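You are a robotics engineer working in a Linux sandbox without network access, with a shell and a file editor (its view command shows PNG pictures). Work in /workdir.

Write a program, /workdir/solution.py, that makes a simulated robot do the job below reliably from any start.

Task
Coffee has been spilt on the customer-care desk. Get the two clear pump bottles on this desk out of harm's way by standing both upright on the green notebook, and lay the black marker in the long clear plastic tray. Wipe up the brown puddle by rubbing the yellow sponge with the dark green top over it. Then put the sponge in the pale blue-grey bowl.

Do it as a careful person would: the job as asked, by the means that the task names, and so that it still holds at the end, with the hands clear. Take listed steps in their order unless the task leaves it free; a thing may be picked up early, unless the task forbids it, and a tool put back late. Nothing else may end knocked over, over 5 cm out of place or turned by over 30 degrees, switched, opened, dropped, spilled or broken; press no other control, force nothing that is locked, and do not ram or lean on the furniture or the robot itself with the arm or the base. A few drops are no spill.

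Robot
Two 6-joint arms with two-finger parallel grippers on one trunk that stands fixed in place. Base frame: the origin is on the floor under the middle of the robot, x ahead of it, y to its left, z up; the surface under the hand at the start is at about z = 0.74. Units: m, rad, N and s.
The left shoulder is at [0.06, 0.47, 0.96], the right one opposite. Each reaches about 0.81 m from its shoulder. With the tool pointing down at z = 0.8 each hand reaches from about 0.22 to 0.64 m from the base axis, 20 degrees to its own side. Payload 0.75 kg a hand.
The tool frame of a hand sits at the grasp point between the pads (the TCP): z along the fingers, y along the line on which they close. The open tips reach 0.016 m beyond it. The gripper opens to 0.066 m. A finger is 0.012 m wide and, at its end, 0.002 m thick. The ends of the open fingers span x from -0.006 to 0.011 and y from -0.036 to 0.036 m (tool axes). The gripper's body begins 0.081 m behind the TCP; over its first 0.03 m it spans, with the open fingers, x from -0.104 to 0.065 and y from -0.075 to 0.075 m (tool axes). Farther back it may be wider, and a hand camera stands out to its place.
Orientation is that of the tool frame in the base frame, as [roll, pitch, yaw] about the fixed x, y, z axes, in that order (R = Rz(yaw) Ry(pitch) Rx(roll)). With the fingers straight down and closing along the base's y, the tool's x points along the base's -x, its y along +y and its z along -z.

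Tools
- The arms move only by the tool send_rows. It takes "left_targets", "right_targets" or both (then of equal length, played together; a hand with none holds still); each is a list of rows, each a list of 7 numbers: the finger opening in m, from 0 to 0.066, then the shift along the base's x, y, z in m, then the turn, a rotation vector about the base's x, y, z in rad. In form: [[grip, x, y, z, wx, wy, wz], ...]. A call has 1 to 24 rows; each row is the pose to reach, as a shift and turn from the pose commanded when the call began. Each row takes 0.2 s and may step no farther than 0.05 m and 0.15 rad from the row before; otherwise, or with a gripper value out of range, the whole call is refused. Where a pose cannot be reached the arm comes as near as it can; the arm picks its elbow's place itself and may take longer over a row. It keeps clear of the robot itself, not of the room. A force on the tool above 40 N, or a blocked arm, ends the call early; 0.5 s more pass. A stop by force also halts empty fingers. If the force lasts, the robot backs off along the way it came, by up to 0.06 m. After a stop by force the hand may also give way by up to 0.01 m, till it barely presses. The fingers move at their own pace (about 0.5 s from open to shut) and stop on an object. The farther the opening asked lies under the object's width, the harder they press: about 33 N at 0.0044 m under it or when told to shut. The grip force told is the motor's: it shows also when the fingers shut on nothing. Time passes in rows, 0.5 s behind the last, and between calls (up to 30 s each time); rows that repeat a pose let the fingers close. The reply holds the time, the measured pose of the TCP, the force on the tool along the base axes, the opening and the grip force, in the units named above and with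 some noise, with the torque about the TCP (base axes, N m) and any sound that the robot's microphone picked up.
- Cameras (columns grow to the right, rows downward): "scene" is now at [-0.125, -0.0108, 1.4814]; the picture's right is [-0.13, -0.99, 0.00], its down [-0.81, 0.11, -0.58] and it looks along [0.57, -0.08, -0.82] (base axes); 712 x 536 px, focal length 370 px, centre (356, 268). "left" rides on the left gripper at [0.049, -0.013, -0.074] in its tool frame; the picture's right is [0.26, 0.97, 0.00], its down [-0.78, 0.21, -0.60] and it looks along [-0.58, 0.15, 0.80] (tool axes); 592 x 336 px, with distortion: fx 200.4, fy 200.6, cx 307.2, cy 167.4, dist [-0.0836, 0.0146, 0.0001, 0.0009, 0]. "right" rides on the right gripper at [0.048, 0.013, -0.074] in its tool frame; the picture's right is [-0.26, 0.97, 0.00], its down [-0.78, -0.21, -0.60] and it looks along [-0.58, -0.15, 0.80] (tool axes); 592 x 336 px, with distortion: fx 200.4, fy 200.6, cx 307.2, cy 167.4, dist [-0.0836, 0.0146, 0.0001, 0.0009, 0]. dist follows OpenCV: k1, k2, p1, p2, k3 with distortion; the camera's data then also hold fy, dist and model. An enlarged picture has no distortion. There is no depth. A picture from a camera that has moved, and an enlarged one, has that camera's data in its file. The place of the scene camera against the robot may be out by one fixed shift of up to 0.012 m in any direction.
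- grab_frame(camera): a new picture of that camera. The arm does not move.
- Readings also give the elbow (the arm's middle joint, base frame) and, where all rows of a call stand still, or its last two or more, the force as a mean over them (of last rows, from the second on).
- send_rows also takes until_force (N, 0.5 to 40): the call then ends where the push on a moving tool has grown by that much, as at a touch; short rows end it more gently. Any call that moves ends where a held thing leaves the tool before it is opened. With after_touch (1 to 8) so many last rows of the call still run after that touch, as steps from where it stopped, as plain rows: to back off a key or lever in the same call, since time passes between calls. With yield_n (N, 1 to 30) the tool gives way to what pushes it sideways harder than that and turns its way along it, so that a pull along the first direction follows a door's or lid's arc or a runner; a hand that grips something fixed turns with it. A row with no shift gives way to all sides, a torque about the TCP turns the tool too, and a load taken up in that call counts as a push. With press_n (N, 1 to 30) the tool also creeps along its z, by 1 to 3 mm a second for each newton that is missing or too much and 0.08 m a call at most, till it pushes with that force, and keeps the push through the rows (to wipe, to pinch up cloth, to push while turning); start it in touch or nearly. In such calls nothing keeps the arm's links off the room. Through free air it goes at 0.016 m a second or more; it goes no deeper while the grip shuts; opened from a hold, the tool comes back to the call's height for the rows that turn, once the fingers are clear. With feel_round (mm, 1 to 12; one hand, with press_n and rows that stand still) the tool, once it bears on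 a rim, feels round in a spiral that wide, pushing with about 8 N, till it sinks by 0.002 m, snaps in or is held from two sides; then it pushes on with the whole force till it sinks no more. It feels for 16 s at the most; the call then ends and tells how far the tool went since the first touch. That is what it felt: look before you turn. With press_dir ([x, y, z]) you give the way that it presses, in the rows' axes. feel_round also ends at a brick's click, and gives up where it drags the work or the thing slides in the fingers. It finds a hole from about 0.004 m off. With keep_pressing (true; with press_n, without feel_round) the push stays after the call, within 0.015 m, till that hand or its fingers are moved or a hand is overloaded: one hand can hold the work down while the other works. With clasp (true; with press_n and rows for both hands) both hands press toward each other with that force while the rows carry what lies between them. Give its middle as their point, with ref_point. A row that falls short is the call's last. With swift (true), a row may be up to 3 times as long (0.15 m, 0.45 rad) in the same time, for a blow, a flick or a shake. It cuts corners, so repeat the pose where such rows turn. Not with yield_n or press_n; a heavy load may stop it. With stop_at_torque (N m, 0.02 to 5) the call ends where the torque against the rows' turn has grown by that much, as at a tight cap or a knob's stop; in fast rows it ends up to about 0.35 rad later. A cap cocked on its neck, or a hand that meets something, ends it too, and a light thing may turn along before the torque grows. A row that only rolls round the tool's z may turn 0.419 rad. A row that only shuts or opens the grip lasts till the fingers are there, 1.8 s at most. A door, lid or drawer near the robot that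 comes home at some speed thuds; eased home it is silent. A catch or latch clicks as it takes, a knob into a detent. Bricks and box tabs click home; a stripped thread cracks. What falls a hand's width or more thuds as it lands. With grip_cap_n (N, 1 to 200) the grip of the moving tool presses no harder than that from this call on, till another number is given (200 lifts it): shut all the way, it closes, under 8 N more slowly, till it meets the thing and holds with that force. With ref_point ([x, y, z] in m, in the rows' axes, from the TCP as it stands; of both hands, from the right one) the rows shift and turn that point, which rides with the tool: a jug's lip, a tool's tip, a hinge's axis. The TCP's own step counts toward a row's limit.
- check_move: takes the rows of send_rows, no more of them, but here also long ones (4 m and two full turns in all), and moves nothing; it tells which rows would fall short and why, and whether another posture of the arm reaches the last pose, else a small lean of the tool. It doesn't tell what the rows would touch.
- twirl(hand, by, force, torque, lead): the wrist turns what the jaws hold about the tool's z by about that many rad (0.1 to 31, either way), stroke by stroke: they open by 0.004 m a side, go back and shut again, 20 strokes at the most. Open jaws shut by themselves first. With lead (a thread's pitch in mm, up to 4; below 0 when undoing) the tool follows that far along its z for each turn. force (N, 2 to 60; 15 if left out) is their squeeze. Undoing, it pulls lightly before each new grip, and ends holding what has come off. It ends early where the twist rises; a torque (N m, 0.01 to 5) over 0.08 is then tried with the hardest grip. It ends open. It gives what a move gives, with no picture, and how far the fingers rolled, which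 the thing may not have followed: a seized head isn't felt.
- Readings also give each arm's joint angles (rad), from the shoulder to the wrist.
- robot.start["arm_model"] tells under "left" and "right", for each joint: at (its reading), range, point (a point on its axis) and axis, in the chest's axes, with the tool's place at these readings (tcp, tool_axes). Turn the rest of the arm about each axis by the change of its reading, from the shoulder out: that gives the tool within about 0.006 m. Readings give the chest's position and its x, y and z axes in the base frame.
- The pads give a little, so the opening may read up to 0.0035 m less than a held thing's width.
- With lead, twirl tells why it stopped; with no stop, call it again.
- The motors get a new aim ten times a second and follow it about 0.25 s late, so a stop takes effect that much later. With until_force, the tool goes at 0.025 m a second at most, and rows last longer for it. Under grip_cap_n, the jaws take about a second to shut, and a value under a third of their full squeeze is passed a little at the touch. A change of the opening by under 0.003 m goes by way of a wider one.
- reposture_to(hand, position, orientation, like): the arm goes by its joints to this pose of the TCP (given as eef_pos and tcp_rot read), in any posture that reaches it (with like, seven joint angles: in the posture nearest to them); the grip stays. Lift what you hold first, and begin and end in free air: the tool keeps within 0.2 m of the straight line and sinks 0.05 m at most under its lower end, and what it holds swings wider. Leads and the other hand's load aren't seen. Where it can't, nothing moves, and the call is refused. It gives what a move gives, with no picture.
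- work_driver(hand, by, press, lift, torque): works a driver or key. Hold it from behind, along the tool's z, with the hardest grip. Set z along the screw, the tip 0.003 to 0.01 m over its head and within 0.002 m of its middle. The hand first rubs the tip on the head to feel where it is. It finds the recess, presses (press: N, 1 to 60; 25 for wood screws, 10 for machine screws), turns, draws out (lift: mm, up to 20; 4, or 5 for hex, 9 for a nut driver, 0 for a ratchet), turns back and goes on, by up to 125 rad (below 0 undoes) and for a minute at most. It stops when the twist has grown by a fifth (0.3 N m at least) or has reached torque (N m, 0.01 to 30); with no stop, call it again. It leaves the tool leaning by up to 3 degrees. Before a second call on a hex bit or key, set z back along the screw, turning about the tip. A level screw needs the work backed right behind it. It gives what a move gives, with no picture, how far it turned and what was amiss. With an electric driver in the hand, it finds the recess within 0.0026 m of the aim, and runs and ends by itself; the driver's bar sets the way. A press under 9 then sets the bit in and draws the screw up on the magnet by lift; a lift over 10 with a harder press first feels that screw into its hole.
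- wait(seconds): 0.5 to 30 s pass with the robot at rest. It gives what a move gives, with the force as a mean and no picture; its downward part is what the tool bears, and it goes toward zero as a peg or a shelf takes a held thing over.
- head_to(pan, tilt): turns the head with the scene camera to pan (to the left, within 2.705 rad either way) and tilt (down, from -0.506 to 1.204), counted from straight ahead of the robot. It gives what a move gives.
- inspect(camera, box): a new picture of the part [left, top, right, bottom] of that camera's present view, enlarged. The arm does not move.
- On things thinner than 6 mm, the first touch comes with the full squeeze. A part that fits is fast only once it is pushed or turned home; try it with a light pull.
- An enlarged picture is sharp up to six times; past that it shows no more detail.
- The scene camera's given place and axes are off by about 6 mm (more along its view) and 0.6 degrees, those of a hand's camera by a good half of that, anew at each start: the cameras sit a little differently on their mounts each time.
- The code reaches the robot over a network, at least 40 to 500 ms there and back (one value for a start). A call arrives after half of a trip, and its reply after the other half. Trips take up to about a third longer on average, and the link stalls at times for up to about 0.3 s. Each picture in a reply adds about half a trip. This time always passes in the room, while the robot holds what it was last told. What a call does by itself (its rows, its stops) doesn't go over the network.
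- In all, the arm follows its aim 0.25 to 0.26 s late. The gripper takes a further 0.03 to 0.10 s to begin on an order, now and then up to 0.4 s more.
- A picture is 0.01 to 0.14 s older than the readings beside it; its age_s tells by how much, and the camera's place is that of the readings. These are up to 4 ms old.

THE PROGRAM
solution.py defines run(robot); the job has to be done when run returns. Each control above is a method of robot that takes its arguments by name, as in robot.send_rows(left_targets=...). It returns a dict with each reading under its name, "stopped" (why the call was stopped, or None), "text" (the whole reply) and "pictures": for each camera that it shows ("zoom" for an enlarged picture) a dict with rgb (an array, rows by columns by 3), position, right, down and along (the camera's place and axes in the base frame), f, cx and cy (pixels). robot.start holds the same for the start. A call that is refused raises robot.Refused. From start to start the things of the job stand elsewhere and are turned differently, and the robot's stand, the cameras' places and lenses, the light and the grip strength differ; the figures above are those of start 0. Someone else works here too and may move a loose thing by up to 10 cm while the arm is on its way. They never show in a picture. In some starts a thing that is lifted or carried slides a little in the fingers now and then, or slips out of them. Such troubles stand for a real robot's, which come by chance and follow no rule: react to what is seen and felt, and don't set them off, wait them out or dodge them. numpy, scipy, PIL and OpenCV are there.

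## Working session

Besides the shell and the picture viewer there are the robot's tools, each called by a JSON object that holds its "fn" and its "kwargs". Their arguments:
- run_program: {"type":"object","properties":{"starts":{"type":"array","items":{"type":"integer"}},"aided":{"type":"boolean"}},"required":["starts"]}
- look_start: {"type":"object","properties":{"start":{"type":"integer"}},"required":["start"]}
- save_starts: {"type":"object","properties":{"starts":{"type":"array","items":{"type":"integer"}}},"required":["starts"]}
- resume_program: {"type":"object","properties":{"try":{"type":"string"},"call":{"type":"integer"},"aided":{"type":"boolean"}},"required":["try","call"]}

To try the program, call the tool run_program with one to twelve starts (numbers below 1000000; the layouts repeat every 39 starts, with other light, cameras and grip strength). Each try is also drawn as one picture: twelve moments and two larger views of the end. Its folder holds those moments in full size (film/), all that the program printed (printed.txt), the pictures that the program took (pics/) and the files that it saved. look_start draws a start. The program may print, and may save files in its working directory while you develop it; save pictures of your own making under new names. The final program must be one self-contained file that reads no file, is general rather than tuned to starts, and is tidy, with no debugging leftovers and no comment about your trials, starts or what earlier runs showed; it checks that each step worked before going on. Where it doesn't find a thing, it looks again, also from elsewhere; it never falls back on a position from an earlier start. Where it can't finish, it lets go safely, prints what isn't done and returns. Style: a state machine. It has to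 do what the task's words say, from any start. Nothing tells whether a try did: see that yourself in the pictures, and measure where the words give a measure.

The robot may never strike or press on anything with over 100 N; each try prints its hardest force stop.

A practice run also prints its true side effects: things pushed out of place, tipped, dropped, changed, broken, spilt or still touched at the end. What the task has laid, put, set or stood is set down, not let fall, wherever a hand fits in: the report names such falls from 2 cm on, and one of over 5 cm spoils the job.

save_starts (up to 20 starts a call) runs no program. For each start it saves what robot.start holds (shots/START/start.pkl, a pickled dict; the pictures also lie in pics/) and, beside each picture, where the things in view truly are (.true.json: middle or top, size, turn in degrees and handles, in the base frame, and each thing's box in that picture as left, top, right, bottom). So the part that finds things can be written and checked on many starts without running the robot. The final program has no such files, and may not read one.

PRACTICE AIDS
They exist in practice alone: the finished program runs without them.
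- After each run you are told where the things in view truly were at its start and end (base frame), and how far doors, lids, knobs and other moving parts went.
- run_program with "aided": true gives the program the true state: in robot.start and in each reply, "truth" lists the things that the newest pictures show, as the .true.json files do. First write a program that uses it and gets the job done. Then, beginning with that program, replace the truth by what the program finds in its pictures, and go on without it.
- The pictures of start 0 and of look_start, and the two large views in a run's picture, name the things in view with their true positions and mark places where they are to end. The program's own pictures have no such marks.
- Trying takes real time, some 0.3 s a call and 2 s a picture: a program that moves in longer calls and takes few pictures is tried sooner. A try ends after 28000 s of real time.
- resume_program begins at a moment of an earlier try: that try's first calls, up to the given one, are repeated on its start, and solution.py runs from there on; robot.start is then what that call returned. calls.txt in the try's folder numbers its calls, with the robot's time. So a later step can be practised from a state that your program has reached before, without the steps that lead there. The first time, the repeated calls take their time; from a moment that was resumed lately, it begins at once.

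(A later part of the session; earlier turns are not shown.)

{"fn": "run_program", "kwargs": {"starts": [11,12,13,15,16,18,19,21,22,23], "aided": true}}

```text
start 11: the program ran to its end; ended at 340 s after 175 calls; force stops 0; side effects: none; picture: runs/028_start11/film.png
truly, at the start (base frame, m): front sanitizer bottle middle [0.446, -0.038, 0.835], turned -4.0 degrees; notebook middle [0.334, 0.164, 0.746], turned 63.0 degrees; back sanitizer bottle middle [0.581, -0.137, 0.831], turned 45.0 degrees; marker middle [0.43, -0.333, 0.749], turned -180.0 degrees; acrylic pen tray top [0.352, -0.43, 0.743], turned 180.0 degrees; sponge middle [0.265, -0.082, 0.756]; plastic bowl middle [0.275, -0.269, 0.768], turned 99.0 degrees; front sanitizer bottle pump middle [0.443, -0.041, 0.95], slid to -0.0 (shut 0.0, open 0.013); back sanitizer bottle pump middle [0.584, -0.134, 0.942], slid to -0.0 (shut 0.0, open 0.013); marker cap middle [0.429, -0.38, 0.75], turned -180.0 degrees; acrylic pen tray middle [0.352, -0.43, 0.764], turned 180.0 degrees; control key middle [0.541, -0.434, 0.754], slid to 0.0 (shut 0.0, open 0.003); shift key middle [0.559, -0.424, 0.755], slid to 0.0 (shut 0.0, open 0.003); caps key middle [0.566, -0.406, 0.756], slid to 0.0 (shut 0.0, open 0.003); tab key middle [0.575, -0.389, 0.757], slid to 0.0 (shut 0.0, open 0.003); tick key middle [0.582, -0.37, 0.758], slid to 0.0 (shut 0.0, open 0.003)
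truly, at the end (base frame, m): front sanitizer bottle middle [0.303, 0.205, 0.848], turned 21.0 degrees; notebook middle [0.334, 0.164, 0.746], turned 63.0 degrees; back sanitizer bottle middle [0.373, 0.139, 0.844], turned 75.0 degrees; marker middle [0.357, -0.433, 0.753], turned 92.0 degrees; acrylic pen tray top [0.352, -0.432, 0.743], turned -179.0 degrees; sponge middle [0.271, -0.267, 0.76]; plastic bowl middle [0.272, -0.267, 0.768], turned 100.0 degrees; acrylic pen tray middle [0.352, -0.432, 0.764], turned -179.0 degrees; marker cap middle [0.309, -0.434, 0.754], turned 92.0 degrees; front sanitizer bottle pump middle [0.301, 0.202, 0.963], slid to -0.0 (shut 0.0, open 0.013); mug middle [0.54, 0.63, 0.787], turned 20.0 degrees; control key middle [0.541, -0.434, 0.754], slid to 0.0 (shut 0.0, open 0.003); back sanitizer bottle pump middle [0.374, 0.143, 0.955], slid to -0.0 (shut 0.0, open 0.013); function key middle [0.561, -0.448, 0.754], slid to 0.0 (shut 0.0, open 0.003); shift key middle [0.559, -0.424, 0.755], slid to 0.0 (shut 0.0, open 0.003); alt key middle [0.58, -0.461, 0.754], slid to 0.0 (shut 0.0, open 0.003)
truly, parts that move: front sanitizer bottle pump slides from 0 (shut) to 13 (open) mm: -0 at the start, -0 to -0 on the way, -0 at the end; back sanitizer bottle pump slides from 0 (shut) to 13 (open) mm: -0 at the start, -0 to -0 on the way, -0 at the end; control key slides from 0 (shut) to 3 (open) mm: 0 at the start, 0 to 0 on the way, 0 at the end; shift key slides from 0 (shut) to 3 (open) mm: 0 at the start, 0 to 0 on the way, 0 at the end; caps key slides from 0 (shut) to 3 (open) mm: 0 at the start, 0 to 0 on the way, 0 at the end; tab key slides from 0 (shut) to 3 (open) mm: 0 at the start, 0 to 0 on the way, 0 at the end;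 tick key slides from 0 (shut) to 3 (open) mm: 0 at the start, 0 to 0 on the way, 0 at the end; function key slides from 0 (shut) to 3 (open) mm: 0 at the start, 0 to 0 on the way, 0 at the end
The job is done.

start 12: the program ran to its end; ended at 396 s after 174 calls; force stops 0; side effects: none; picture: runs/028_start12/film.png
truly, at the start (base frame, m): front sanitizer bottle middle [0.539, -0.083, 0.835], turned 177.0 degrees; notebook middle [0.348, 0.111, 0.746], turned 83.0 degrees; back sanitizer bottle middle [0.611, -0.159, 0.831], turned -6.0 degrees; marker middle [0.48, -0.283, 0.749], turned -180.0 degrees; acrylic pen tray top [0.402, -0.38, 0.743], turned 180.0 degrees; sponge middle [0.271, -0.042, 0.756]; plastic bowl middle [0.329, -0.226, 0.768], turned -7.0 degrees; front sanitizer bottle pump middle [0.542, -0.08, 0.95], slid to -0.0 (shut 0.0, open 0.013); back sanitizer bottle pump middle [0.615, -0.159, 0.942], slid to -0.0 (shut 0.0, open 0.013); acrylic pen tray middle [0.402, -0.38, 0.764], turned 180.0 degrees; marker cap middle [0.479, -0.331, 0.75], turned -180.0 degrees; extension card middle [0.56, 0.21, 0.74], turned -94.0 degrees; control key middle [0.591, -0.384, 0.754], slid to 0.0 (shut 0.0, open 0.003); caps key middle [0.616, -0.356, 0.756], slid to 0.0 (shut 0.0, open 0.003); shift key middle [0.609, -0.374, 0.755], slid to 0.0 (shut 0.0, open 0.003); tab key middle [0.625, -0.339, 0.757], slid to 0.0 (shut 0.0, open 0.003)
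truly, at the end (base frame, m): front sanitizer bottle middle [0.401, 0.12, 0.848], turned -162.0 degrees; notebook middle [0.348, 0.111, 0.746], turned 83.0 degrees; back sanitizer bottle middle [0.308, 0.123, 0.844], turned 32.0 degrees; marker middle [0.418, -0.382, 0.753], turned 92.0 degrees; acrylic pen tray top [0.403, -0.382, 0.743], turned 180.0 degrees; sponge middle [0.329, -0.224, 0.761]; plastic bowl middle [0.328, -0.224, 0.768], turned -7.0 degrees; marker cap middle [0.37, -0.383, 0.754], turned 92.0 degrees; acrylic pen tray middle [0.403, -0.382, 0.764], turned 180.0 degrees; back sanitizer bottle pump middle [0.311, 0.125, 0.955], slid to -0.0 (shut 0.0, open 0.013); front sanitizer bottle pump middle [0.403, 0.124, 0.963], slid to -0.0 (shut 0.0, open 0.013); mug middle [0.59, 0.68, 0.787], turned 20.0 degrees; control key middle [0.591, -0.384, 0.754], slid to 0.0 (shut 0.0, open 0.003); ticket card middle [0.57, 0.37, 0.74], turned -87.0 degrees; function key middle [0.611, -0.398, 0.754], slid to 0.0 (shut 0.0, open 0.003)
truly, parts that move: front sanitizer bottle pump slides from 0 (shut) to 13 (open) mm: -0 at the start, -0 to -0 on the way, -0 at the end; back sanitizer bottle pump slides from 0 (shut) to 13 (open) mm: -0 at the start, -0 to -0 on the way, -0 at the end; control key slides from 0 (shut) to 3 (open) mm: 0 at the start, 0 to 0 on the way, 0 at the end; caps key slides from 0 (shut) to 3 (open) mm: 0 at the start, 0 to 0 on the way, 0 at the end; shift key slides from 0 (shut) to 3 (open) mm: 0 at the start, 0 to 0 on the way, 0 at the end; tab key slides from 0 (shut) to 3 (open) mm: 0 at the start, 0 to 0 on the way, 0 at the end; tick key slides from 0 (shut) to 3 (open) mm: 0 at the start, 0 to 0 on the way, 0 at the end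; function key slides from 0 (shut) to 3 (open) mm: 0 at the start, 0 to 0 on the way, 0 at the end
The job is done.

start 13: the program ran to its end; ended at 399 s after 179 calls; force stops 0; side effects: none; picture: runs/028_start13/film.png
truly, at the start (base frame, m): front sanitizer bottle middle [0.506, -0.021, 0.835], turned 166.0 degrees; notebook middle [0.303, 0.129, 0.746], turned 171.0 degrees; back sanitizer bottle middle [0.604, -0.128, 0.831], turned 119.0 degrees; marker middle [0.43, -0.333, 0.749], turned -180.0 degrees; acrylic pen tray top [0.353, -0.43, 0.743], turned -180.0 degrees; sponge middle [0.263, -0.084, 0.756]; plastic bowl middle [0.287, -0.267, 0.768], turned -6.0 degrees; front sanitizer bottle pump middle [0.51, -0.019, 0.95], slid to -0.0 (shut 0.0, open 0.013); back sanitizer bottle pump middle [0.602, -0.125, 0.942], slid to -0.0 (shut 0.0, open 0.013); marker cap middle [0.429, -0.38, 0.75], turned -180.0 degrees; acrylic pen tray middle [0.353, -0.43, 0.764], turned -180.0 degrees; control key middle [0.541, -0.434, 0.754], slid to 0.0 (shut 0.0, open 0.003); tick key middle [0.582, -0.37, 0.758], slid to 0.0 (shut 0.0, open 0.003); tab key middle [0.575, -0.388, 0.757], slid to 0.0 (shut 0.0, open 0.003); caps key middle [0.566, -0.406, 0.756], slid to 0.0 (shut 0.0, open 0.003); shift key middle [0.56, -0.424, 0.755], slid to 0.0 (shut 0.0, open 0.003)
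truly, at the end (base frame, m): front sanitizer bottle middle [0.322, 0.172, 0.848], turned -172.0 degrees; notebook middle [0.303, 0.129, 0.746], turned 171.0 degrees; back sanitizer bottle middle [0.284, 0.085, 0.844], turned 155.0 degrees; marker middle [0.357, -0.428, 0.753], turned 94.0 degrees; acrylic pen tray top [0.353, -0.428, 0.743], turned -178.0 degrees; sponge middle [0.282, -0.269, 0.761]; plastic bowl middle [0.282, -0.269, 0.768], turned -8.0 degrees; acrylic pen tray middle [0.353, -0.428, 0.764], turned -178.0 degrees; marker cap middle [0.31, -0.431, 0.754], turned 94.0 degrees; front sanitizer bottle pump middle [0.325, 0.176, 0.963], slid to -0.0 (shut 0.0, open 0.013); mug middle [0.54, 0.63, 0.787], turned 20.0 degrees; control key middle [0.541, -0.434, 0.754], slid to 0.0 (shut 0.0, open 0.003); function key middle [0.561, -0.448, 0.754], slid to 0.0 (shut 0.0, open 0.003); shift key middle [0.56, -0.424, 0.755], slid to 0.0 (shut 0.0, open 0.003); alt key middle [0.58, -0.461, 0.754], slid to 0.0 (shut 0.0, open 0.003); caps key middle [0.566, -0.406, 0.756], slid to 0.0 (shut 0.0, open 0.003)
truly, parts that move: front sanitizer bottle pump slides from 0 (shut) to 13 (open) mm: -0 at the start, -0 to -0 on the way, -0 at the end; back sanitizer bottle pump slides from 0 (shut) to 13 (open) mm: -0 at the start, -0 to -0 on the way, -0 at the end; control key slides from 0 (shut) to 3 (open) mm: 0 at the start, 0 to 0 on the way, 0 at the end; tick key slides from 0 (shut) to 3 (open) mm: 0 at the start, 0 to 0 on the way, 0 at the end; tab key slides from 0 (shut) to 3 (open) mm: 0 at the start, 0 to 0 on the way, 0 at the end; caps key slides from 0 (shut) to 3 (open) mm: 0 at the start, 0 to 0 on the way, 0 at the end; shift key slides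 from 0 (shut) to 3 (open) mm: 0 at the start, 0 to 0 on the way, 0 at the end; function key slides from 0 (shut) to 3 (open) mm: 0 at the start, 0 to 0 on the way, 0 at the end
The job is done.

start 15: the program ran to its end; ended at 409 s after 224 calls; force stops 6, the hardest at 40 N; side effects: sponge was laid on the spill, not wiped over it; picture: runs/028_start15/film.png
truly, at the start (base frame, m): front sanitizer bottle middle [0.547, 0.059, 0.835], turned 172.0 degrees; notebook middle [0.331, 0.297, 0.746], turned -51.0 degrees; back sanitizer bottle middle [0.576, -0.034, 0.831], turned 124.0 degrees; marker middle [0.48, -0.233, 0.749], turned -180.0 degrees; acrylic pen tray top [0.402, -0.33, 0.743], turned 180.0 degrees; sponge middle [0.281, 0.074, 0.756]; plastic bowl middle [0.322, -0.164, 0.768], turned 88.0 degrees; front sanitizer bottle pump middle [0.55, 0.061, 0.95], slid to -0.0 (shut 0.0, open 0.013); back sanitizer bottle pump middle [0.573, -0.031, 0.942], slid to -0.0 (shut 0.0, open 0.013); extension card middle [0.56, 0.26, 0.74], turned -94.0 degrees; ticket card middle [0.57, 0.42, 0.74], turned -87.0 degrees; acrylic pen tray middle [0.402, -0.33, 0.764], turned 180.0 degrees; marker cap middle [0.479, -0.281, 0.75], turned -180.0 degrees
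truly, at the end (base frame, m): front sanitizer bottle middle [0.373, 0.322, 0.848], turned -173.0 degrees; notebook middle [0.331, 0.297, 0.746], turned -51.0 degrees; back sanitizer bottle middle [0.563, -0.007, 0.831], turned 130.0 degrees; marker middle [0.48, -0.233, 0.749], turned -180.0 degrees; acrylic pen tray top [0.402, -0.33, 0.743], turned 180.0 degrees; sponge middle [0.281, 0.074, 0.756]; plastic bowl middle [0.322, -0.164, 0.768], turned 88.0 degrees; front sanitizer bottle pump middle [0.376, 0.326, 0.963], slid to -0.0 (shut 0.0, open 0.013); acrylic pen tray middle [0.402, -0.33, 0.764], turned 180.0 degrees; ticket card middle [0.57, 0.42, 0.74], turned -87.0 degrees; marker cap middle [0.479, -0.281, 0.75], turned -180.0 degrees; mug middle [0.59, 0.73, 0.787], turned 20.0 degrees
truly, parts that move: front sanitizer bottle pump slides from 0 (shut) to 13 (open) mm: -0 at the start, -0 to -0 on the way, -0 at the end; back sanitizer bottle pump slides from 0 (shut) to 13 (open) mm: -0 at the start, -0 to -0 on the way, -0 at the end; escape key slides from 0 (shut) to 3 (open) mm: 0 at the start, 0 to 0 on the way, 0 at the end; tick key slides from 0 (shut) to 3 (open) mm: 0 at the start, 0 to 0 on the way, 0 at the end; one key slides from 0 (shut) to 3 (open) mm: 0 at the start, 0 to 0 on the way, 0 at the end; tab key slides from 0 (shut) to 3 (open) mm: 0 at the start, 0 to 0 on the way, 0 at the end; caps key slides from 0 (shut) to 3 (open) mm: 0 at the start, 0 to 0 on the way, 0 at the end; shift key slides from 0 (shut) to 3 (open) mm: 0 at the start, 0 to 0 on the way, 0 at the end
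Setback in carry_bottle: stopped in row 3 (left hand): the force on the tool passed its limit at 40 N (the readings are from after the stop); the commanded pose is now the measured one
Setback in fetch_bottle: a bottle has been moved
Setback in carry_bottle: stopped in row 4 (left hand): the force on the tool passed its limit at 40 N (the readings are from after the stop); the commanded pose is now the measured one
Setback in carry_bottle: stopped in row 4 (left hand): the force on the tool passed its limit at 40 N (the readings are from after the stop); the commanded pose is now the measured one
Setback in carry_bottle: stopped in row 5 (left hand): the force on the tool passed its limit at 40 N (the readings are from after the stop); the commanded pose is now the measured one
Setback in carry_bottle: stopped in row 5 (left hand): the force on the tool passed its limit at 40 N (the readings are from after the stop); the commanded pose is now the measured one
Setback in carry_bottle: stopped in row 5 (left hand): the force on the tool passed its limit at 40 N (the readings are from after the stop); the commanded pose is now the measured one
Not done: standing both bottles on the notebook; laying the marker in the tray; wiping up the puddle; putting the sponge in the bowl

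start 16: the program ran to its end; ended at 378 s after 190 calls; force stops 0; side effects: none; picture: runs/028_start16/film.png
truly, at the start (base frame, m): front sanitizer bottle middle [0.487, -0.079, 0.835], turned -8.0 degrees; notebook middle [0.356, 0.12, 0.746], turned -10.0 degrees; back sanitizer bottle middle [0.662, -0.107, 0.831], turned 33.0 degrees; marker middle [0.43, -0.333, 0.749], turned -180.0 degrees; acrylic pen tray top [0.352, -0.43, 0.743], turned 180.0 degrees; sponge middle [0.261, -0.081, 0.756]; plastic bowl middle [0.274, -0.264, 0.768], turned 83.0 degrees; front sanitizer bottle pump middle [0.484, -0.082, 0.95], slid to -0.0 (shut 0.0, open 0.013); marker cap middle [0.429, -0.38, 0.75], turned -180.0 degrees; acrylic pen tray middle [0.352, -0.43, 0.764], turned 180.0 degrees; extension card middle [0.51, 0.16, 0.74], turned -94.0 degrees; back sanitizer bottle pump middle [0.665, -0.105, 0.942], slid to -0.0 (shut 0.0, open 0.013); tick key middle [0.582, -0.37, 0.758], slid to 0.0 (shut 0.0, open 0.003); tab key middle [0.575, -0.389, 0.757], slid to 0.0 (shut 0.0, open 0.003); escape key middle [0.594, -0.352, 0.759], slid to 0.0 (shut 0.0, open 0.003); caps key middle [0.566, -0.406, 0.756], slid to 0.0 (shut 0.0, open 0.003)
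truly, at the end (base frame, m): front sanitizer bottle middle [0.36, 0.171, 0.848], turned 14.0 degrees; notebook middle [0.356, 0.12, 0.746], turned -10.0 degrees; back sanitizer bottle middle [0.359, 0.071, 0.844], turned 63.0 degrees; marker middle [0.361, -0.43, 0.753], turned 95.0 degrees; acrylic pen tray top [0.352, -0.43, 0.743], turned -180.0 degrees; sponge middle [0.274, -0.263, 0.76]; plastic bowl middle [0.274, -0.263, 0.768], turned 81.0 degrees; acrylic pen tray middle [0.352, -0.43, 0.764], turned -180.0 degrees; marker cap middle [0.314, -0.434, 0.754], turned 95.0 degrees; front sanitizer bottle pump middle [0.357, 0.167, 0.963], slid to -0.0 (shut 0.0, open 0.013); mug middle [0.54, 0.63, 0.787], turned 20.0 degrees; control key middle [0.541, -0.434, 0.754], slid to 0.0 (shut 0.0, open 0.003); function key middle [0.561, -0.448, 0.754], slid to 0.0 (shut 0.0, open 0.003); shift key middle [0.559, -0.424, 0.755], slid to 0.0 (shut 0.0, open 0.003); alt key middle [0.58, -0.461, 0.754], slid to 0.0 (shut 0.0, open 0.003); caps key middle [0.566, -0.406, 0.756], slid to 0.0 (shut 0.0, open 0.003)
truly, parts that move: front sanitizer bottle pump slides from 0 (shut) to 13 (open) mm: -0 at the start, -0 to -0 on the way, -0 at the end; back sanitizer bottle pump slides from 0 (shut) to 13 (open) mm: -0 at the start, -0 to -0 on the way, -0 at the end; tick key slides from 0 (shut) to 3 (open) mm: 0 at the start, 0 to 0 on the way, 0 at the end; tab key slides from 0 (shut) to 3 (open) mm: 0 at the start, 0 to 0 on the way, 0 at the end; escape key slides from 0 (shut) to 3 (open) mm: 0 at the start, 0 to 0 on the way, 0 at the end; caps key slides from 0 (shut) to 3 (open) mm: 0 at the start, 0 to 0 on the way, 0 at the end; shift key slides from 0 (shut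) to 3 (open) mm: 0 at the start, 0 to 0 on the way, 0 at the end; letter z key slides from 0 (shut) to 3 (open) mm: 0 at the start, 0 to 0 on the way, 0 at the end
The job is done.

start 18: the program ran to its end; ended at 351 s after 178 calls; force stops 0; side effects: none; picture: runs/028_start18/film.png
truly, at the start (base frame, m): front sanitizer bottle middle [0.508, -0.04, 0.835], turned 163.0 degrees; notebook middle [0.326, 0.122, 0.746], turned 63.0 degrees; back sanitizer bottle middle [0.633, -0.119, 0.831], turned 29.0 degrees; marker middle [0.43, -0.333, 0.749], turned -180.0 degrees; acrylic pen tray top [0.352, -0.43, 0.743], turned 180.0 degrees; sponge middle [0.262, -0.07, 0.756]; plastic bowl middle [0.3, -0.248, 0.768], turned -9.0 degrees; front sanitizer bottle pump middle [0.512, -0.038, 0.95], slid to -0.0 (shut 0.0, open 0.013); acrylic pen tray middle [0.352, -0.43, 0.764], turned 180.0 degrees; marker cap middle [0.429, -0.38, 0.75], turned -180.0 degrees; control key middle [0.541, -0.434, 0.754], slid to 0.0 (shut 0.0, open 0.003); shift key middle [0.559, -0.424, 0.755], slid to 0.0 (shut 0.0, open 0.003); function key middle [0.561, -0.448, 0.754], slid to 0.0 (shut 0.0, open 0.003); caps key middle [0.566, -0.406, 0.756], slid to 0.0 (shut 0.0, open 0.003); tab key middle [0.575, -0.389, 0.757], slid to 0.0 (shut 0.0, open 0.003); tick key middle [0.582, -0.37, 0.758], slid to 0.0 (shut 0.0, open 0.003)
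truly, at the end (base frame, m): front sanitizer bottle middle [0.295, 0.164, 0.848], turned -171.0 degrees; notebook middle [0.326, 0.122, 0.746], turned 63.0 degrees; back sanitizer bottle middle [0.368, 0.102, 0.844], turned 60.0 degrees; marker middle [0.369, -0.438, 0.753], turned 86.0 degrees; acrylic pen tray top [0.354, -0.436, 0.743], turned 176.0 degrees; sponge middle [0.301, -0.25, 0.761]; plastic bowl middle [0.301, -0.25, 0.768], turned -8.0 degrees; acrylic pen tray middle [0.354, -0.436, 0.764], turned 176.0 degrees; marker cap middle [0.321, -0.434, 0.754], turned 86.0 degrees; front sanitizer bottle pump middle [0.298, 0.167, 0.963], slid to -0.0 (shut 0.0, open 0.013); mug middle [0.54, 0.63, 0.787], turned 20.0 degrees; control key middle [0.541, -0.434, 0.754], slid to 0.0 (shut 0.0, open 0.003); function key middle [0.561, -0.448, 0.754], slid to 0.0 (shut 0.0, open 0.003); shift key middle [0.559, -0.424, 0.755], slid to 0.0 (shut 0.0, open 0.003); alt key middle [0.58, -0.461, 0.754], slid to 0.0 (shut 0.0, open 0.003); caps key middle [0.566, -0.406, 0.756], slid to 0.0 (shut 0.0, open 0.003)
truly, parts that move: front sanitizer bottle pump slides from 0 (shut) to 13 (open) mm: -0 at the start, -0 to -0 on the way, -0 at the end; control key slides from 0 (shut) to 3 (open) mm: 0 at the start, 0 to 0 on the way, 0 at the end; shift key slides from 0 (shut) to 3 (open) mm: 0 at the start, 0 to 0 on the way, 0 at the end; function key slides from 0 (shut) to 3 (open) mm: 0 at the start, 0 to 0 on the way, 0 at the end; caps key slides from 0 (shut) to 3 (open) mm: 0 at the start, 0 to 0 on the way, 0 at the end; tab key slides from 0 (shut) to 3 (open) mm: 0 at the start, 0 to 0 on the way, 0 at the end; tick key slides from 0 (shut) to 3 (open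) mm: 0 at the start, 0 to 0 on the way, 0 at the end; letter z key slides from 0 (shut) to 3 (open) mm: 0 at the start, 0 to 0 on the way, 0 at the end
The job is done.

start 19: the program ran to its end; ended at 408 s after 204 calls; force stops 0; side effects: none; picture: runs/028_start19/film.png
truly, at the start (base frame, m): front sanitizer bottle middle [0.467, -0.032, 0.835], turned -144.0 degrees; notebook middle [0.288, 0.099, 0.746], turned 21.0 degrees; back sanitizer bottle middle [0.624, -0.134, 0.831], turned -23.0 degrees; marker middle [0.43, -0.333, 0.749], turned -180.0 degrees; acrylic pen tray top [0.353, -0.43, 0.743], turned -180.0 degrees; sponge middle [0.251, -0.094, 0.756]; plastic bowl middle [0.293, -0.274, 0.768], turned 32.0 degrees; mug middle [0.54, 0.63, 0.787], turned 20.0 degrees; back sanitizer bottle pump middle [0.628, -0.135, 0.942], slid to -0.0 (shut 0.0, open 0.013); marker cap middle [0.429, -0.38, 0.75], turned -180.0 degrees; front sanitizer bottle pump middle [0.468, -0.028, 0.95], slid to -0.0 (shut 0.0, open 0.013); acrylic pen tray middle [0.353, -0.43, 0.764], turned -180.0 degrees; coaching phone hold key middle [0.626, 0.731, 0.823], slid to 0.0 (shut 0.0, open 0.002); coaching phone mute key middle [0.608, 0.731, 0.801], slid to 0.0 (shut 0.0, open 0.002); tick key middle [0.582, -0.37, 0.758], slid to 0.0 (shut 0.0, open 0.003); control key middle [0.541, -0.434, 0.754], slid to 0.0 (shut 0.0, open 0.003)
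truly, at the end (base frame, m): front sanitizer bottle middle [0.259, 0.152, 0.848], turned -119.0 degrees; notebook middle [0.288, 0.099, 0.746], turned 21.0 degrees; back sanitizer bottle middle [0.33, 0.078, 0.844], turned 12.0 degrees; marker middle [0.364, -0.44, 0.753], turned 84.0 degrees; acrylic pen tray top [0.353, -0.436, 0.743], turned 177.0 degrees; sponge middle [0.296, -0.265, 0.762]; plastic bowl middle [0.296, -0.272, 0.768], turned 32.0 degrees; acrylic pen tray middle [0.353, -0.436, 0.764], turned 177.0 degrees; marker cap middle [0.317, -0.434, 0.754], turned 84.0 degrees; mug middle [0.54, 0.63, 0.787], turned 20.0 degrees; front sanitizer bottle pump middle [0.258, 0.156, 0.963], slid to -0.0 (shut 0.0, open 0.013); control key middle [0.541, -0.434, 0.754], slid to 0.0 (shut 0.0, open 0.003); function key middle [0.561, -0.448, 0.754], slid to 0.0 (shut 0.0, open 0.003); shift key middle [0.56, -0.424, 0.755], slid to 0.0 (shut 0.0, open 0.003); alt key middle [0.58, -0.461, 0.754], slid to 0.0 (shut 0.0, open 0.003); caps key middle [0.566, -0.406, 0.756], slid to 0.0 (shut 0.0, open 0.003)
truly, parts that move: back sanitizer bottle pump slides from 0 (shut) to 13 (open) mm: -0 at the start, -0 to -0 on the way, -0 at the end; front sanitizer bottle pump slides from 0 (shut) to 13 (open) mm: -0 at the start, -0 to -0 on the way, -0 at the end; coaching phone hold key slides from 0 (shut) to 2 (open) mm: 0 at the start, 0 to 0 on the way, 0 at the end; coaching phone mute key slides from 0 (shut) to 2 (open) mm: 0 at the start, 0 to 0 on the way, 0 at the end; tick key slides from 0 (shut) to 3 (open) mm: 0 at the start, 0 to 0 on the way, 0 at the end; control key slides from 0 (shut) to 3 (open) mm: 0 at the start, 0 to 0 on the way, 0 at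 the end; tab key slides from 0 (shut) to 3 (open) mm: 0 at the start, 0 to 0 on the way, 0 at the end; caps key slides from 0 (shut) to 3 (open) mm: 0 at the start, 0 to 0 on the way, 0 at the end
Setback in fetch_sponge: row 1 steps farther than a row can; nothing moved
The job is done.

start 21: the program ran to its end; ended at 374 s after 173 calls; force stops 0; side effects: none; picture: runs/028_start21/film.png
truly, at the start (base frame, m): front sanitizer bottle middle [0.505, -0.027, 0.835], turned 43.0 degrees; notebook middle [0.341, 0.166, 0.746], turned 76.0 degrees; back sanitizer bottle middle [0.533, -0.144, 0.831], turned -42.0 degrees; marker middle [0.43, -0.333, 0.749], turned -180.0 degrees; acrylic pen tray top [0.352, -0.43, 0.743], turned 180.0 degrees; sponge middle [0.253, -0.131, 0.756]; plastic bowl middle [0.29, -0.26, 0.768], turned 180.0 degrees; front sanitizer bottle pump middle [0.505, -0.031, 0.95], slid to -0.0 (shut 0.0, open 0.013); back sanitizer bottle pump middle [0.536, -0.147, 0.942], slid to -0.0 (shut 0.0, open 0.013); acrylic pen tray middle [0.352, -0.43, 0.764], turned 180.0 degrees; marker cap middle [0.429, -0.38, 0.75], turned -180.0 degrees; control key middle [0.541, -0.434, 0.754], slid to 0.0 (shut 0.0, open 0.003); shift key middle [0.559, -0.424, 0.755], slid to 0.0 (shut 0.0, open 0.003); caps key middle [0.566, -0.406, 0.756], slid to 0.0 (shut 0.0, open 0.003); tab key middle [0.575, -0.389, 0.757], slid to 0.0 (shut 0.0, open 0.003); function key middle [0.561, -0.448, 0.754], slid to 0.0 (shut 0.0, open 0.003)
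truly, at the end (base frame, m): front sanitizer bottle middle [0.385, 0.174, 0.848], turned 49.0 degrees; notebook middle [0.341, 0.166, 0.746], turned 76.0 degrees; back sanitizer bottle middle [0.279, 0.171, 0.844], turned -5.0 degrees; marker middle [0.364, -0.44, 0.753], turned 90.0 degrees; acrylic pen tray top [0.352, -0.437, 0.743], turned -179.0 degrees; sponge middle [0.296, -0.268, 0.761]; plastic bowl middle [0.298, -0.269, 0.768], turned 179.0 degrees; acrylic pen tray middle [0.352, -0.437, 0.764], turned -179.0 degrees; marker cap middle [0.317, -0.439, 0.754], turned 90.0 degrees; back sanitizer bottle pump middle [0.283, 0.171, 0.955], slid to -0.0 (shut 0.0, open 0.013); front sanitizer bottle pump middle [0.386, 0.169, 0.963], slid to -0.0 (shut 0.0, open 0.013); mug middle [0.54, 0.63, 0.787], turned 20.0 degrees; control key middle [0.541, -0.434, 0.754], slid to 0.0 (shut 0.0, open 0.003); function key middle [0.561, -0.448, 0.754], slid to 0.0 (shut 0.0, open 0.003); shift key middle [0.559, -0.424, 0.755], slid to 0.0 (shut 0.0, open 0.003); alt key middle [0.58, -0.461, 0.754], slid to 0.0 (shut 0.0, open 0.003)
truly, parts that move: front sanitizer bottle pump slides from 0 (shut) to 13 (open) mm: -0 at the start, -0 to -0 on the way, -0 at the end; back sanitizer bottle pump slides from 0 (shut) to 13 (open) mm: -0 at the start, -0 to -0 on the way, -0 at the end; control key slides from 0 (shut) to 3 (open) mm: 0 at the start, 0 to 0 on the way, 0 at the end; shift key slides from 0 (shut) to 3 (open) mm: 0 at the start, 0 to 0 on the way, 0 at the end; caps key slides from 0 (shut) to 3 (open) mm: 0 at the start, 0 to 0 on the way, 0 at the end; tab key slides from 0 (shut) to 3 (open) mm: 0 at the start, 0 to 0 on the way, 0 at the end;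 function key slides from 0 (shut) to 3 (open) mm: 0 at the start, 0 to 0 on the way, 0 at the end; tick key slides from 0 (shut) to 3 (open) mm: 0 at the start, 0 to 0 on the way, 0 at the end
The job is done.

start 22: the program ran to its end; ended at 340 s after 182 calls; force stops 0; side effects: none; picture: runs/028_start22/film.png
truly, at the start (base frame, m): front sanitizer bottle middle [0.513, 0.009, 0.835], turned 3.0 degrees; notebook middle [0.337, 0.21, 0.746], turned -57.0 degrees; back sanitizer bottle middle [0.62, -0.063, 0.831], turned -11.0 degrees; marker middle [0.48, -0.283, 0.749], turned -180.0 degrees; acrylic pen tray top [0.403, -0.38, 0.743], turned -180.0 degrees; sponge middle [0.314, -0.034, 0.756]; plastic bowl middle [0.35, -0.222, 0.768], turned 81.0 degrees; front sanitizer bottle pump middle [0.51, 0.006, 0.95], slid to -0.0 (shut 0.0, open 0.013); acrylic pen tray middle [0.403, -0.38, 0.764], turned -180.0 degrees; marker cap middle [0.479, -0.33, 0.75], turned -180.0 degrees; control key middle [0.591, -0.384, 0.754], slid to 0.0 (shut 0.0, open 0.003); shift key middle [0.61, -0.374, 0.755], slid to 0.0 (shut 0.0, open 0.003); caps key middle [0.616, -0.356, 0.756], slid to 0.0 (shut 0.0, open 0.003); tab key middle [0.625, -0.338, 0.757], slid to 0.0 (shut 0.0, open 0.003); function key middle [0.611, -0.398, 0.754], slid to 0.0 (shut 0.0, open 0.003); tick key middle [0.632, -0.32, 0.758], slid to 0.0 (shut 0.0, open 0.003)
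truly, at the end (base frame, m): front sanitizer bottle middle [0.387, 0.212, 0.848], turned 26.0 degrees; notebook middle [0.337, 0.21, 0.746], turned -57.0 degrees; back sanitizer bottle middle [0.311, 0.171, 0.844], turned 23.0 degrees; marker middle [0.411, -0.384, 0.753], turned 87.0 degrees; acrylic pen tray top [0.403, -0.384, 0.743], turned 177.0 degrees; sponge middle [0.373, -0.233, 0.76]; plastic bowl middle [0.374, -0.233, 0.768], turned 85.0 degrees; front sanitizer bottle pump middle [0.386, 0.209, 0.963], slid to -0.0 (shut 0.0, open 0.013); marker cap middle [0.363, -0.381, 0.754], turned 87.0 degrees; acrylic pen tray middle [0.403, -0.384, 0.764], turned 177.0 degrees; back sanitizer bottle pump middle [0.315, 0.173, 0.955], slid to -0.0 (shut 0.0, open 0.013); mug middle [0.59, 0.68, 0.787], turned 20.0 degrees; control key middle [0.591, -0.384, 0.754], slid to 0.0 (shut 0.0, open 0.003); function key middle [0.611, -0.398, 0.754], slid to 0.0 (shut 0.0, open 0.003); ticket card middle [0.57, 0.37, 0.74], turned -87.0 degrees
truly, parts that move: front sanitizer bottle pump slides from 0 (shut) to 13 (open) mm: -0 at the start, -0 to 2.2 on the way, -0 at the end; control key slides from 0 (shut) to 3 (open) mm: 0 at the start, 0 to 0 on the way, 0 at the end; shift key slides from 0 (shut) to 3 (open) mm: 0 at the start, 0 to 0 on the way, 0 at the end; caps key slides from 0 (shut) to 3 (open) mm: 0 at the start, 0 to 0 on the way, 0 at the end; tab key slides from 0 (shut) to 3 (open) mm: 0 at the start, 0 to 0 on the way, 0 at the end; function key slides from 0 (shut) to 3 (open) mm: 0 at the start, 0 to 0 on the way, 0 at the end; tick key slides from 0 (shut) to 3 (open) mm: 0 at the start, 0 to 0 on the way, 0 at the end; letter a key slides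 from 0 (shut) to 3 (open) mm: 0 at the start, 0 to 0 on the way, 0 at the end
The job is done.

start 23: the program ran to its end; ended at 362 s after 172 calls; force stops 0; side effects: none; picture: runs/028_start23/film.png
truly, at the start (base frame, m): front sanitizer bottle middle [0.511, -0.046, 0.835], turned 4.0 degrees; notebook middle [0.327, 0.077, 0.746], turned 61.0 degrees; back sanitizer bottle middle [0.603, -0.113, 0.831], turned 117.0 degrees; marker middle [0.48, -0.333, 0.749], turned -180.0 degrees; acrylic pen tray top [0.402, -0.43, 0.743], turned 180.0 degrees; sponge middle [0.309, -0.108, 0.756]; plastic bowl middle [0.327, -0.274, 0.768], turned -105.0 degrees; acrylic pen tray middle [0.402, -0.43, 0.764], turned 180.0 degrees; marker cap middle [0.479, -0.381, 0.75], turned -180.0 degrees; mug middle [0.59, 0.63, 0.787], turned 20.0 degrees; control key middle [0.591, -0.434, 0.754], slid to 0.0 (shut 0.0, open 0.003); shift key middle [0.609, -0.424, 0.755], slid to 0.0 (shut 0.0, open 0.003); function key middle [0.611, -0.448, 0.754], slid to 0.0 (shut 0.0, open 0.003); caps key middle [0.616, -0.406, 0.756], slid to 0.0 (shut 0.0, open 0.003); tab key middle [0.625, -0.389, 0.757], slid to 0.0 (shut 0.0, open 0.003); alt key middle [0.63, -0.461, 0.754], slid to 0.0 (shut 0.0, open 0.003)
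truly, at the end (base frame, m): front sanitizer bottle middle [0.292, 0.116, 0.848], turned 29.0 degrees; notebook middle [0.327, 0.077, 0.746], turned 61.0 degrees; back sanitizer bottle middle [0.365, 0.056, 0.844], turned 143.0 degrees; marker middle [0.414, -0.433, 0.753], turned 90.0 degrees; acrylic pen tray top [0.403, -0.432, 0.743], turned 180.0 degrees; sponge middle [0.327, -0.274, 0.76]; plastic bowl middle [0.327, -0.274, 0.768], turned -105.0 degrees; marker cap middle [0.367, -0.433, 0.754], turned 90.0 degrees; acrylic pen tray middle [0.403, -0.432, 0.764], turned 180.0 degrees; mug middle [0.59, 0.63, 0.787], turned 20.0 degrees; control key middle [0.591, -0.434, 0.754], slid to 0.0 (shut 0.0, open 0.003); front sanitizer bottle pump middle [0.29, 0.112, 0.963], slid to -0.0 (shut 0.0, open 0.013); function key middle [0.611, -0.448, 0.754], slid to 0.0 (shut 0.0, open 0.003); shift key middle [0.609, -0.424, 0.755], slid to 0.0 (shut 0.0, open 0.003); caps key middle [0.616, -0.406, 0.756], slid to 0.0 (shut 0.0, open 0.003); alt key middle [0.63, -0.461, 0.754], slid to 0.0 (shut 0.0, open 0.003)
truly, parts that move: control key slides from 0 (shut) to 3 (open) mm: 0 at the start, 0 to 0 on the way, 0 at the end; shift key slides from 0 (shut) to 3 (open) mm: 0 at the start, 0 to 0 on the way, 0 at the end; function key slides from 0 (shut) to 3 (open) mm: 0 at the start, 0 to 0 on the way, 0 at the end; caps key slides from 0 (shut) to 3 (open) mm: 0 at the start, 0 to 0 on the way, 0 at the end; tab key slides from 0 (shut) to 3 (open) mm: 0 at the start, 0 to 0 on the way, 0 at the end; alt key slides from 0 (shut) to 3 (open) mm: 0 at the start, 0 to 0 on the way, 0 at the end; tick key slides from 0 (shut) to 3 (open) mm: 0 at the start, 0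 to 0 on the way, 0 at the end; front sanitizer bottle pump slides from 0 (shut) to 13 (open) mm: -0 at the start, -0 to -0 on the way, -0 at the end
The job is done.
```

```bash
cd /workdir/runs; awk '/STATE fetch_bottle/{n++} n>=2 && n<=4' 028_start15/out.txt | grep -v "find\|puddle" | cut -c1-190 | head -70
```

```text
56 STATE fetch_bottle t=103 cpu 35
57   go l [0.5218 0.0456 0.999 ] p42 s0 n3 err [ 0.6 -0.6  0.2] F [5.2, -4.6, 0.2] gap 0.0659 0.1
58  moved bottle False 0.62 0.65 [ 0.5852 -0.0126  0.91  ] h2 tilt0.0 [ 9. 21.  5.]
59  moved bottle False 0.62 0.62 [ 0.5852 -0.0126  0.91  ] h2 tilt0.0 [ 9. 21.  5.]
60   go l [0.5292 0.0388 0.934 ] p42 s0 n1 err [ 0.8 -0.3 -0.7] F [6.0, -2.9, -1.3] gap 0.0659 0.1
61   go l [0.5402 0.0287 0.914 ] p42 s0 n1 err [-0.1 -0.6 -0.1] F [0.3, 1.4, -2.1] gap 0.0659 0.0
62  see 062:left bottle 0.83 [ 0.5979 -0.0086  0.8929] h-18 tilt3.5 [ 22.  25. -12.]
63   go l [0.5784 0.0087 0.8969] p42 s0 n1 err [1.2 1.9 0.7] F [-10.0, 9.2, -2.1] gap 0.0659 0.0
64  see 064:left bottle 0.72 [ 0.5997 -0.0132  0.8971] h5 tilt4.3 [24. 21. -8.]
65   go l [ 0.599  -0.0125  0.9011] p42 s0 n1 err [ 0.1  0.9 -0.2] F [-15.8, 13.2, -3.3] gap 0.0659 0.1
66  see 066:left bottle 0.70 [ 0.596  -0.0159  0.8984] h-8 tilt4.4 [20. 18. -7.]
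67   go l [ 0.5953 -0.0152  0.9024] p42 s0 n1 err [-0.2 -0.2 -1.6] F [-0.8, -0.6, -2.4] gap 0.0659 0.1
68  see 068:left bottle 0.74 [ 0.5959 -0.0152  0.8973] h-8 tilt4.2 [20. 19. -8.]
68  shift [-0.0057  0.0186  0.    ]
69  jaws 0.0 gap 0.0307 32.5
69 STATE carry_bottle t=127 cpu 38
70 TEXT stopped in row 3 (left hand): the force on the tool passed its limit at 40 N (the readings are from after the stop); the commanded pose is now the measured one
70 SETBACK Setback('stopped in row 3 (left hand): the force on the tool passed its limit at 40 N (the readings are from after the stop); the commanded pose is now the measured one')
70 STATE recover t=128 cpu 38
71   go l [ 0.5938 -0.0149  0.8962] p42 s0 n1 err [ 1.6 -1.9  5.4] F [-2.4, 2.2, 1.2] gap 0.0303 32.8
72   go l [ 0.5938 -0.0149  0.8912] p42 s0 n1 err [ 2.3 -2.7 10.3] F [-3.0, 1.8, 2.6] gap 0.0303 32.8
73   go l [ 0.5938 -0.0149  0.8888] p42 s0 n1 err [ 1.8 -2.6 12.7] F [-14.8, 13.1, 1.0] gap 0.0303 32.9
74   go l [ 0.5956 -0.0175  0.9015] p41 s0 n1 err [ 0.3 -0.7  1.3] F [0.3, 0.5, 2.3] gap 0.0303 33.3
74  lower True [ 0.5959 -0.0182  0.9028]
75   go l [ 0.5959 -0.0182  0.9028] p41 s0 n1 err [ 0.3  0.2 -1.3] F [-20.9, 19.4, -0.3] gap 0.0303 32.8
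76  jaws 0.0653 gap 0.0651 0.1
78   go l [0.5574 0.0171 0.9481] p41 s0 n1 err [ 0.1  2.  -7.8] F [-9.5, 7.2, -3.9] gap 0.0651 0.0
78 STATE survey t=142 cpu 38
79   go l [0.33 0.52 1.08] p90 s0 n3 err [ 0.1  1.2 -1.8] F [4.9, 1.5, -0.1] gap 0.0651 0.0
81 STATE decide t=147 cpu 42
81 STATE fetch_bottle t=147 cpu 42
82   go l [0.5177 0.0441 0.999 ] p42 s0 n3 err [1.8 1.4 0.7] F [7.0, -5.5, 0.8] gap 0.0651 0.0
83  moved bottle True 0.61 0.64 [ 0.5831 -0.0117  0.91  ] h-8 tilt0.0 [ 5. 19.  5.]
83 SETBACK Setback('a bottle has been moved')
83 STATE recover t=157 cpu 43
84   go l [0.5195 0.0455 0.9997] p42 s0 n1 err [-0.4 -0.2  0. ] F [-2.0, -0.3, -3.7] gap 0.0651 0.0
85  jaws 0.066 gap 0.0651 0.0
86   go l [0.4811 0.081  1.0466] p42 s0 n1 err [ 0.9 -0.   2.2] F [4.4, -3.6, 2.0] gap 0.0651 0.1
86 STATE survey t=163 cpu 43
87   go l [0.33 0.52 1.08] p90 s0 n3 err [-0.6  0.3  2.4] F [-2.7, -1.4, -4.9] gap 0.0651 0.1
89 STATE decide t=167 cpu 46
89 STATE fetch_bottle t=167 cpu 46
90   go l [0.5198 0.0465 0.999 ] p42 s0 n3 err [-1.4 -0.8 -1.8] F [2.3, -1.3, -1.5] gap 0.0651 0.1
91  moved bottle False 0.58 0.65 [ 0.5831 -0.0117  0.91  ] h-8 tilt0.0 [ 5. 19.  5.]
92  moved bottle False 0.58 0.63 [ 0.5831 -0.0117  0.91  ] h-8 tilt0.0 [ 5. 19.  5.]
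93   go l [0.5272 0.0398 0.934 ] p42 s0 n1 err [-1.3 -1.7  0.3] F [-0.6, -1.2, -3.3] gap 0.0651 0.0
94   go l [0.5382 0.0296 0.914 ] p42 s0 n1 err [-0.9 -0.9 -0.4] F [-2.4, 0.3, -3.1] gap 0.0651 0.0
95  see 095:left bottle 0.78 [ 0.6003 -0.0043  0.892 ] h-34 tilt3.4 [ 22.  27. -13.]
96   go l [0.5807 0.0128 0.896 ] p42 s0 n1 err [ 0.1  0.9 -1.3] F [-4.0, 4.3, -3.2] gap 0.0651 0.1
97  see 097:left bottle 0.71 [ 0.602  -0.0096  0.897 ] h-49 tilt4.1 [24. 21. -8.]
98   go l [ 0.6012 -0.0089  0.901 ] p42 s0 n1 err [ 0.3  0.1 -0.1] F [-14.3, 11.8, -4.4] gap 0.0651 0.0
99  see 099:left bottle 0.68 [ 0.5986 -0.013   0.8982] h-27 tilt4.2 [21. 18. -7.]
100   go l [ 0.5979 -0.0124  0.9022] p42 s0 n1 err [ 0.1 -0.3  1.5] F [19.1, -15.9, 0.8] gap 0.0651 0.0
101  see 101:left bottle 0.71 [ 0.5978 -0.0127  0.8975] h-29 tilt4.5 [20. 18. -8.]
101  shift [-0.0062  0.0183  0.    ]
102  jaws 0.0 gap 0.0303 32.8
102 STATE carry_bottle t=192 cpu 49
103 TEXT stopped in row 4 (left hand): the force on the tool passed its limit at 40 N (the readings are from after the stop); the commanded pose is now the measured one
103 SETBACK Setback('stopped in row 4 (left hand): the force on the tool passed its limit at 40 N (the readings are from after the stop); the commanded pose is now the measured one')
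103 STATE recover t=193 cpu 49
104   go l [ 0.5929 -0.0103  0.8987] p42 s0 n1 err [ 2.1 -3.5  5.1] F [5.7, -5.8, 1.2] gap 0.03 33.1
105   go l [ 0.5929 -0.0103  0.8937] p42 s0 n1 err [ 1.5 -2.3  9.8] F [-19.3, 17.1, -0.1] gap 0.03 33.2
106   go l [ 0.5929 -0.0103  0.8917] p42 s0 n1 err [ 2.7 -3.9 12.2] F [-12.6, 10.5, 3.1] gap 0.03 33.3
107   go l [ 0.5956 -0.0142  0.9039] p41 s0 n1 err [ 0.7 -0.5  0.2] F [-25.2, 23.5, -0.3] gap 0.03 33.1
107  lower True [ 0.5963 -0.0147  0.9041]
108   go l [ 0.5963 -0.0147  0.9041] p42 s0 n1 err [ 0.6 -0.7  0.2] F [-24.6, 22.6, -1.3] gap 0.03 33.4
109  jaws 0.065 gap 0.0648 0.0
111   go l [0.5588 0.0194 0.9519] p41 s0 n1 err [ 0.2  0.8 -9.1] F [-2.7, 1.2, -3.2] gap 0.0648 0.0
111 STATE survey t=207 cpu 49
112   go l [0.33 0.52 1.08] p90 s0 n3 err [-0.9  1.2  0.8] F [-2.1, 0.7, -4.3] gap 0.0648 0.0
```

```bash
cd /workdir/runs && grep -n "MOVED\|TEXT\|SETBACK" 028_start{11,12,13,16,18,19,21,22,23}/out.txt | cut -c1-220 | head -50
```

```text
028_start11/out.txt:191:137 MOVED sponge [0.265, -0.082, 0.756] [0.257, -0.072, 0.757] None
028_start11/out.txt:193:139 TEXT stopped in row 2 (right hand): the held thing left the tool; the commanded pose is now the measured one
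028_start11/out.txt:195:141 MOVED sponge [0.257, -0.072, 0.756] [0.258, -0.073, 0.777] None
028_start11/out.txt:222:166 MOVED sponge [0.273, -0.266, 0.761] [0.276, -0.269, 0.769] None
028_start11/out.txt:225:168 MOVED sponge [0.276, -0.269, 0.769] [0.271, -0.267, 0.761] None
028_start12/out.txt:188:135 MOVED sponge [0.271, -0.042, 0.756] [0.269, -0.029, 0.756] None
028_start12/out.txt:190:137 TEXT stopped in row 2 (right hand): the held thing left the tool; the commanded pose is now the measured one
028_start12/out.txt:192:139 MOVED sponge [0.27, -0.029, 0.756] [0.269, -0.03, 0.777] None
028_start12/out.txt:219:165 MOVED sponge [0.33, -0.224, 0.761] [0.334, -0.228, 0.768] None
028_start12/out.txt:222:167 MOVED sponge [0.334, -0.228, 0.768] [0.328, -0.224, 0.761] None
028_start13/out.txt:198:142 MOVED sponge [0.263, -0.084, 0.756] [0.256, -0.073, 0.756] None
028_start13/out.txt:201:145 MOVED sponge [0.256, -0.073, 0.756] [0.256, -0.074, 0.781] None
028_start16/out.txt:201:145 MOVED sponge [0.261, -0.081, 0.756] [0.267, -0.094, 0.756] None
028_start16/out.txt:204:148 MOVED sponge [0.267, -0.094, 0.756] [0.268, -0.092, 0.782] None
028_start16/out.txt:231:172 MOVED sponge [0.273, -0.265, 0.761] [0.275, -0.268, 0.77] None
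028_start16/out.txt:234:174 MOVED sponge [0.275, -0.268, 0.77] [0.274, -0.263, 0.761] None
028_start16/out.txt:235:175 MOVED sponge [0.274, -0.263, 0.761] [0.275, -0.264, 0.773] None
028_start16/out.txt:238:177 MOVED sponge [0.274, -0.264, 0.775] [0.273, -0.264, 0.761] None
028_start18/out.txt:199:144 MOVED sponge [0.262, -0.07, 0.756] [0.254, -0.068, 0.756] None
028_start18/out.txt:202:147 MOVED sponge [0.254, -0.066, 0.756] [0.255, -0.066, 0.78] None
028_start18/out.txt:226:169 MOVED sponge [0.302, -0.25, 0.761] [0.299, -0.25, 0.784] None
028_start18/out.txt:229:171 MOVED sponge [0.299, -0.25, 0.784] [0.302, -0.249, 0.762] None
028_start19/out.txt:195:143 TEXT right hand out of reach, approached as far as the arm can: row 9 (row 9: joint 6 at its end (1 is at the shoulder); short by 0.003 m and 0.035 rad)
028_start19/out.txt:197:145 TEXT right hand out of reach, approached as far as the arm can: row 4 (row 4: joint 6 at its end (1 is at the shoulder); short by 0.003 m and 0.035 rad)
028_start19/out.txt:199:147 TEXT right hand out of reach, approached as far as the arm can: row 3 (row 3: joint 6 at its end (1 is at the shoulder); short by 0.005 m and 0.017 rad)
028_start19/out.txt:200:147 SETBACK Refused('row 1 steps farther than a row can; nothing moved')
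028_start19/out.txt:223:163 MOVED sponge [0.251, -0.094, 0.756] [0.242, -0.084, 0.759] None
028_start19/out.txt:225:165 TEXT stopped in row 2 (right hand): the held thing left the tool; the commanded pose is now the measured one
028_start19/out.txt:227:167 MOVED sponge [0.242, -0.083, 0.759] [0.24, -0.084, 0.775] None
028_start19/out.txt:256:194 MOVED sponge [0.292, -0.272, 0.764] [0.292, -0.271, 0.775] None
028_start19/out.txt:259:196 MOVED sponge [0.292, -0.271, 0.775] [0.294, -0.265, 0.763] None
028_start21/out.txt:188:134 MOVED sponge [0.253, -0.131, 0.756] [0.256, -0.141, 0.756] None
028_start21/out.txt:189:134 MOVED plastic bowl [0.29, -0.26, 0.768] [0.291, -0.269, 0.768] 0
028_start21/out.txt:192:137 MOVED sponge [0.256, -0.142, 0.756] [0.257, -0.141, 0.78] None
028_start22/out.txt:154:109 MOVED plastic bowl [0.35, -0.222, 0.768] [0.387, -0.243, 0.768] 0
028_start22/out.txt:162:116 MOVED plastic bowl [0.387, -0.243, 0.768] [0.375, -0.236, 0.768] 0
028_start22/out.txt:204:147 MOVED sponge [0.314, -0.034, 0.756] [0.317, -0.046, 0.756] None
028_start22/out.txt:206:149 TEXT stopped in row 2 (right hand): the held thing left the tool; the commanded pose is now the measured one
028_start22/out.txt:207:150 TEXT stopped in row 2 (right hand): the held thing left the tool; the commanded pose is now the measured one
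028_start22/out.txt:209:152 MOVED sponge [0.317, -0.046, 0.756] [0.316, -0.048, 0.778] None
028_start23/out.txt:193:138 MOVED sponge [0.309, -0.108, 0.756] [0.323, -0.107, 0.756] None
028_start23/out.txt:195:140 TEXT stopped in row 2 (right hand): the held thing left the tool; the commanded pose is now the measured one
028_start23/out.txt:197:142 MOVED sponge [0.323, -0.108, 0.756] [0.322, -0.108, 0.777] None
```

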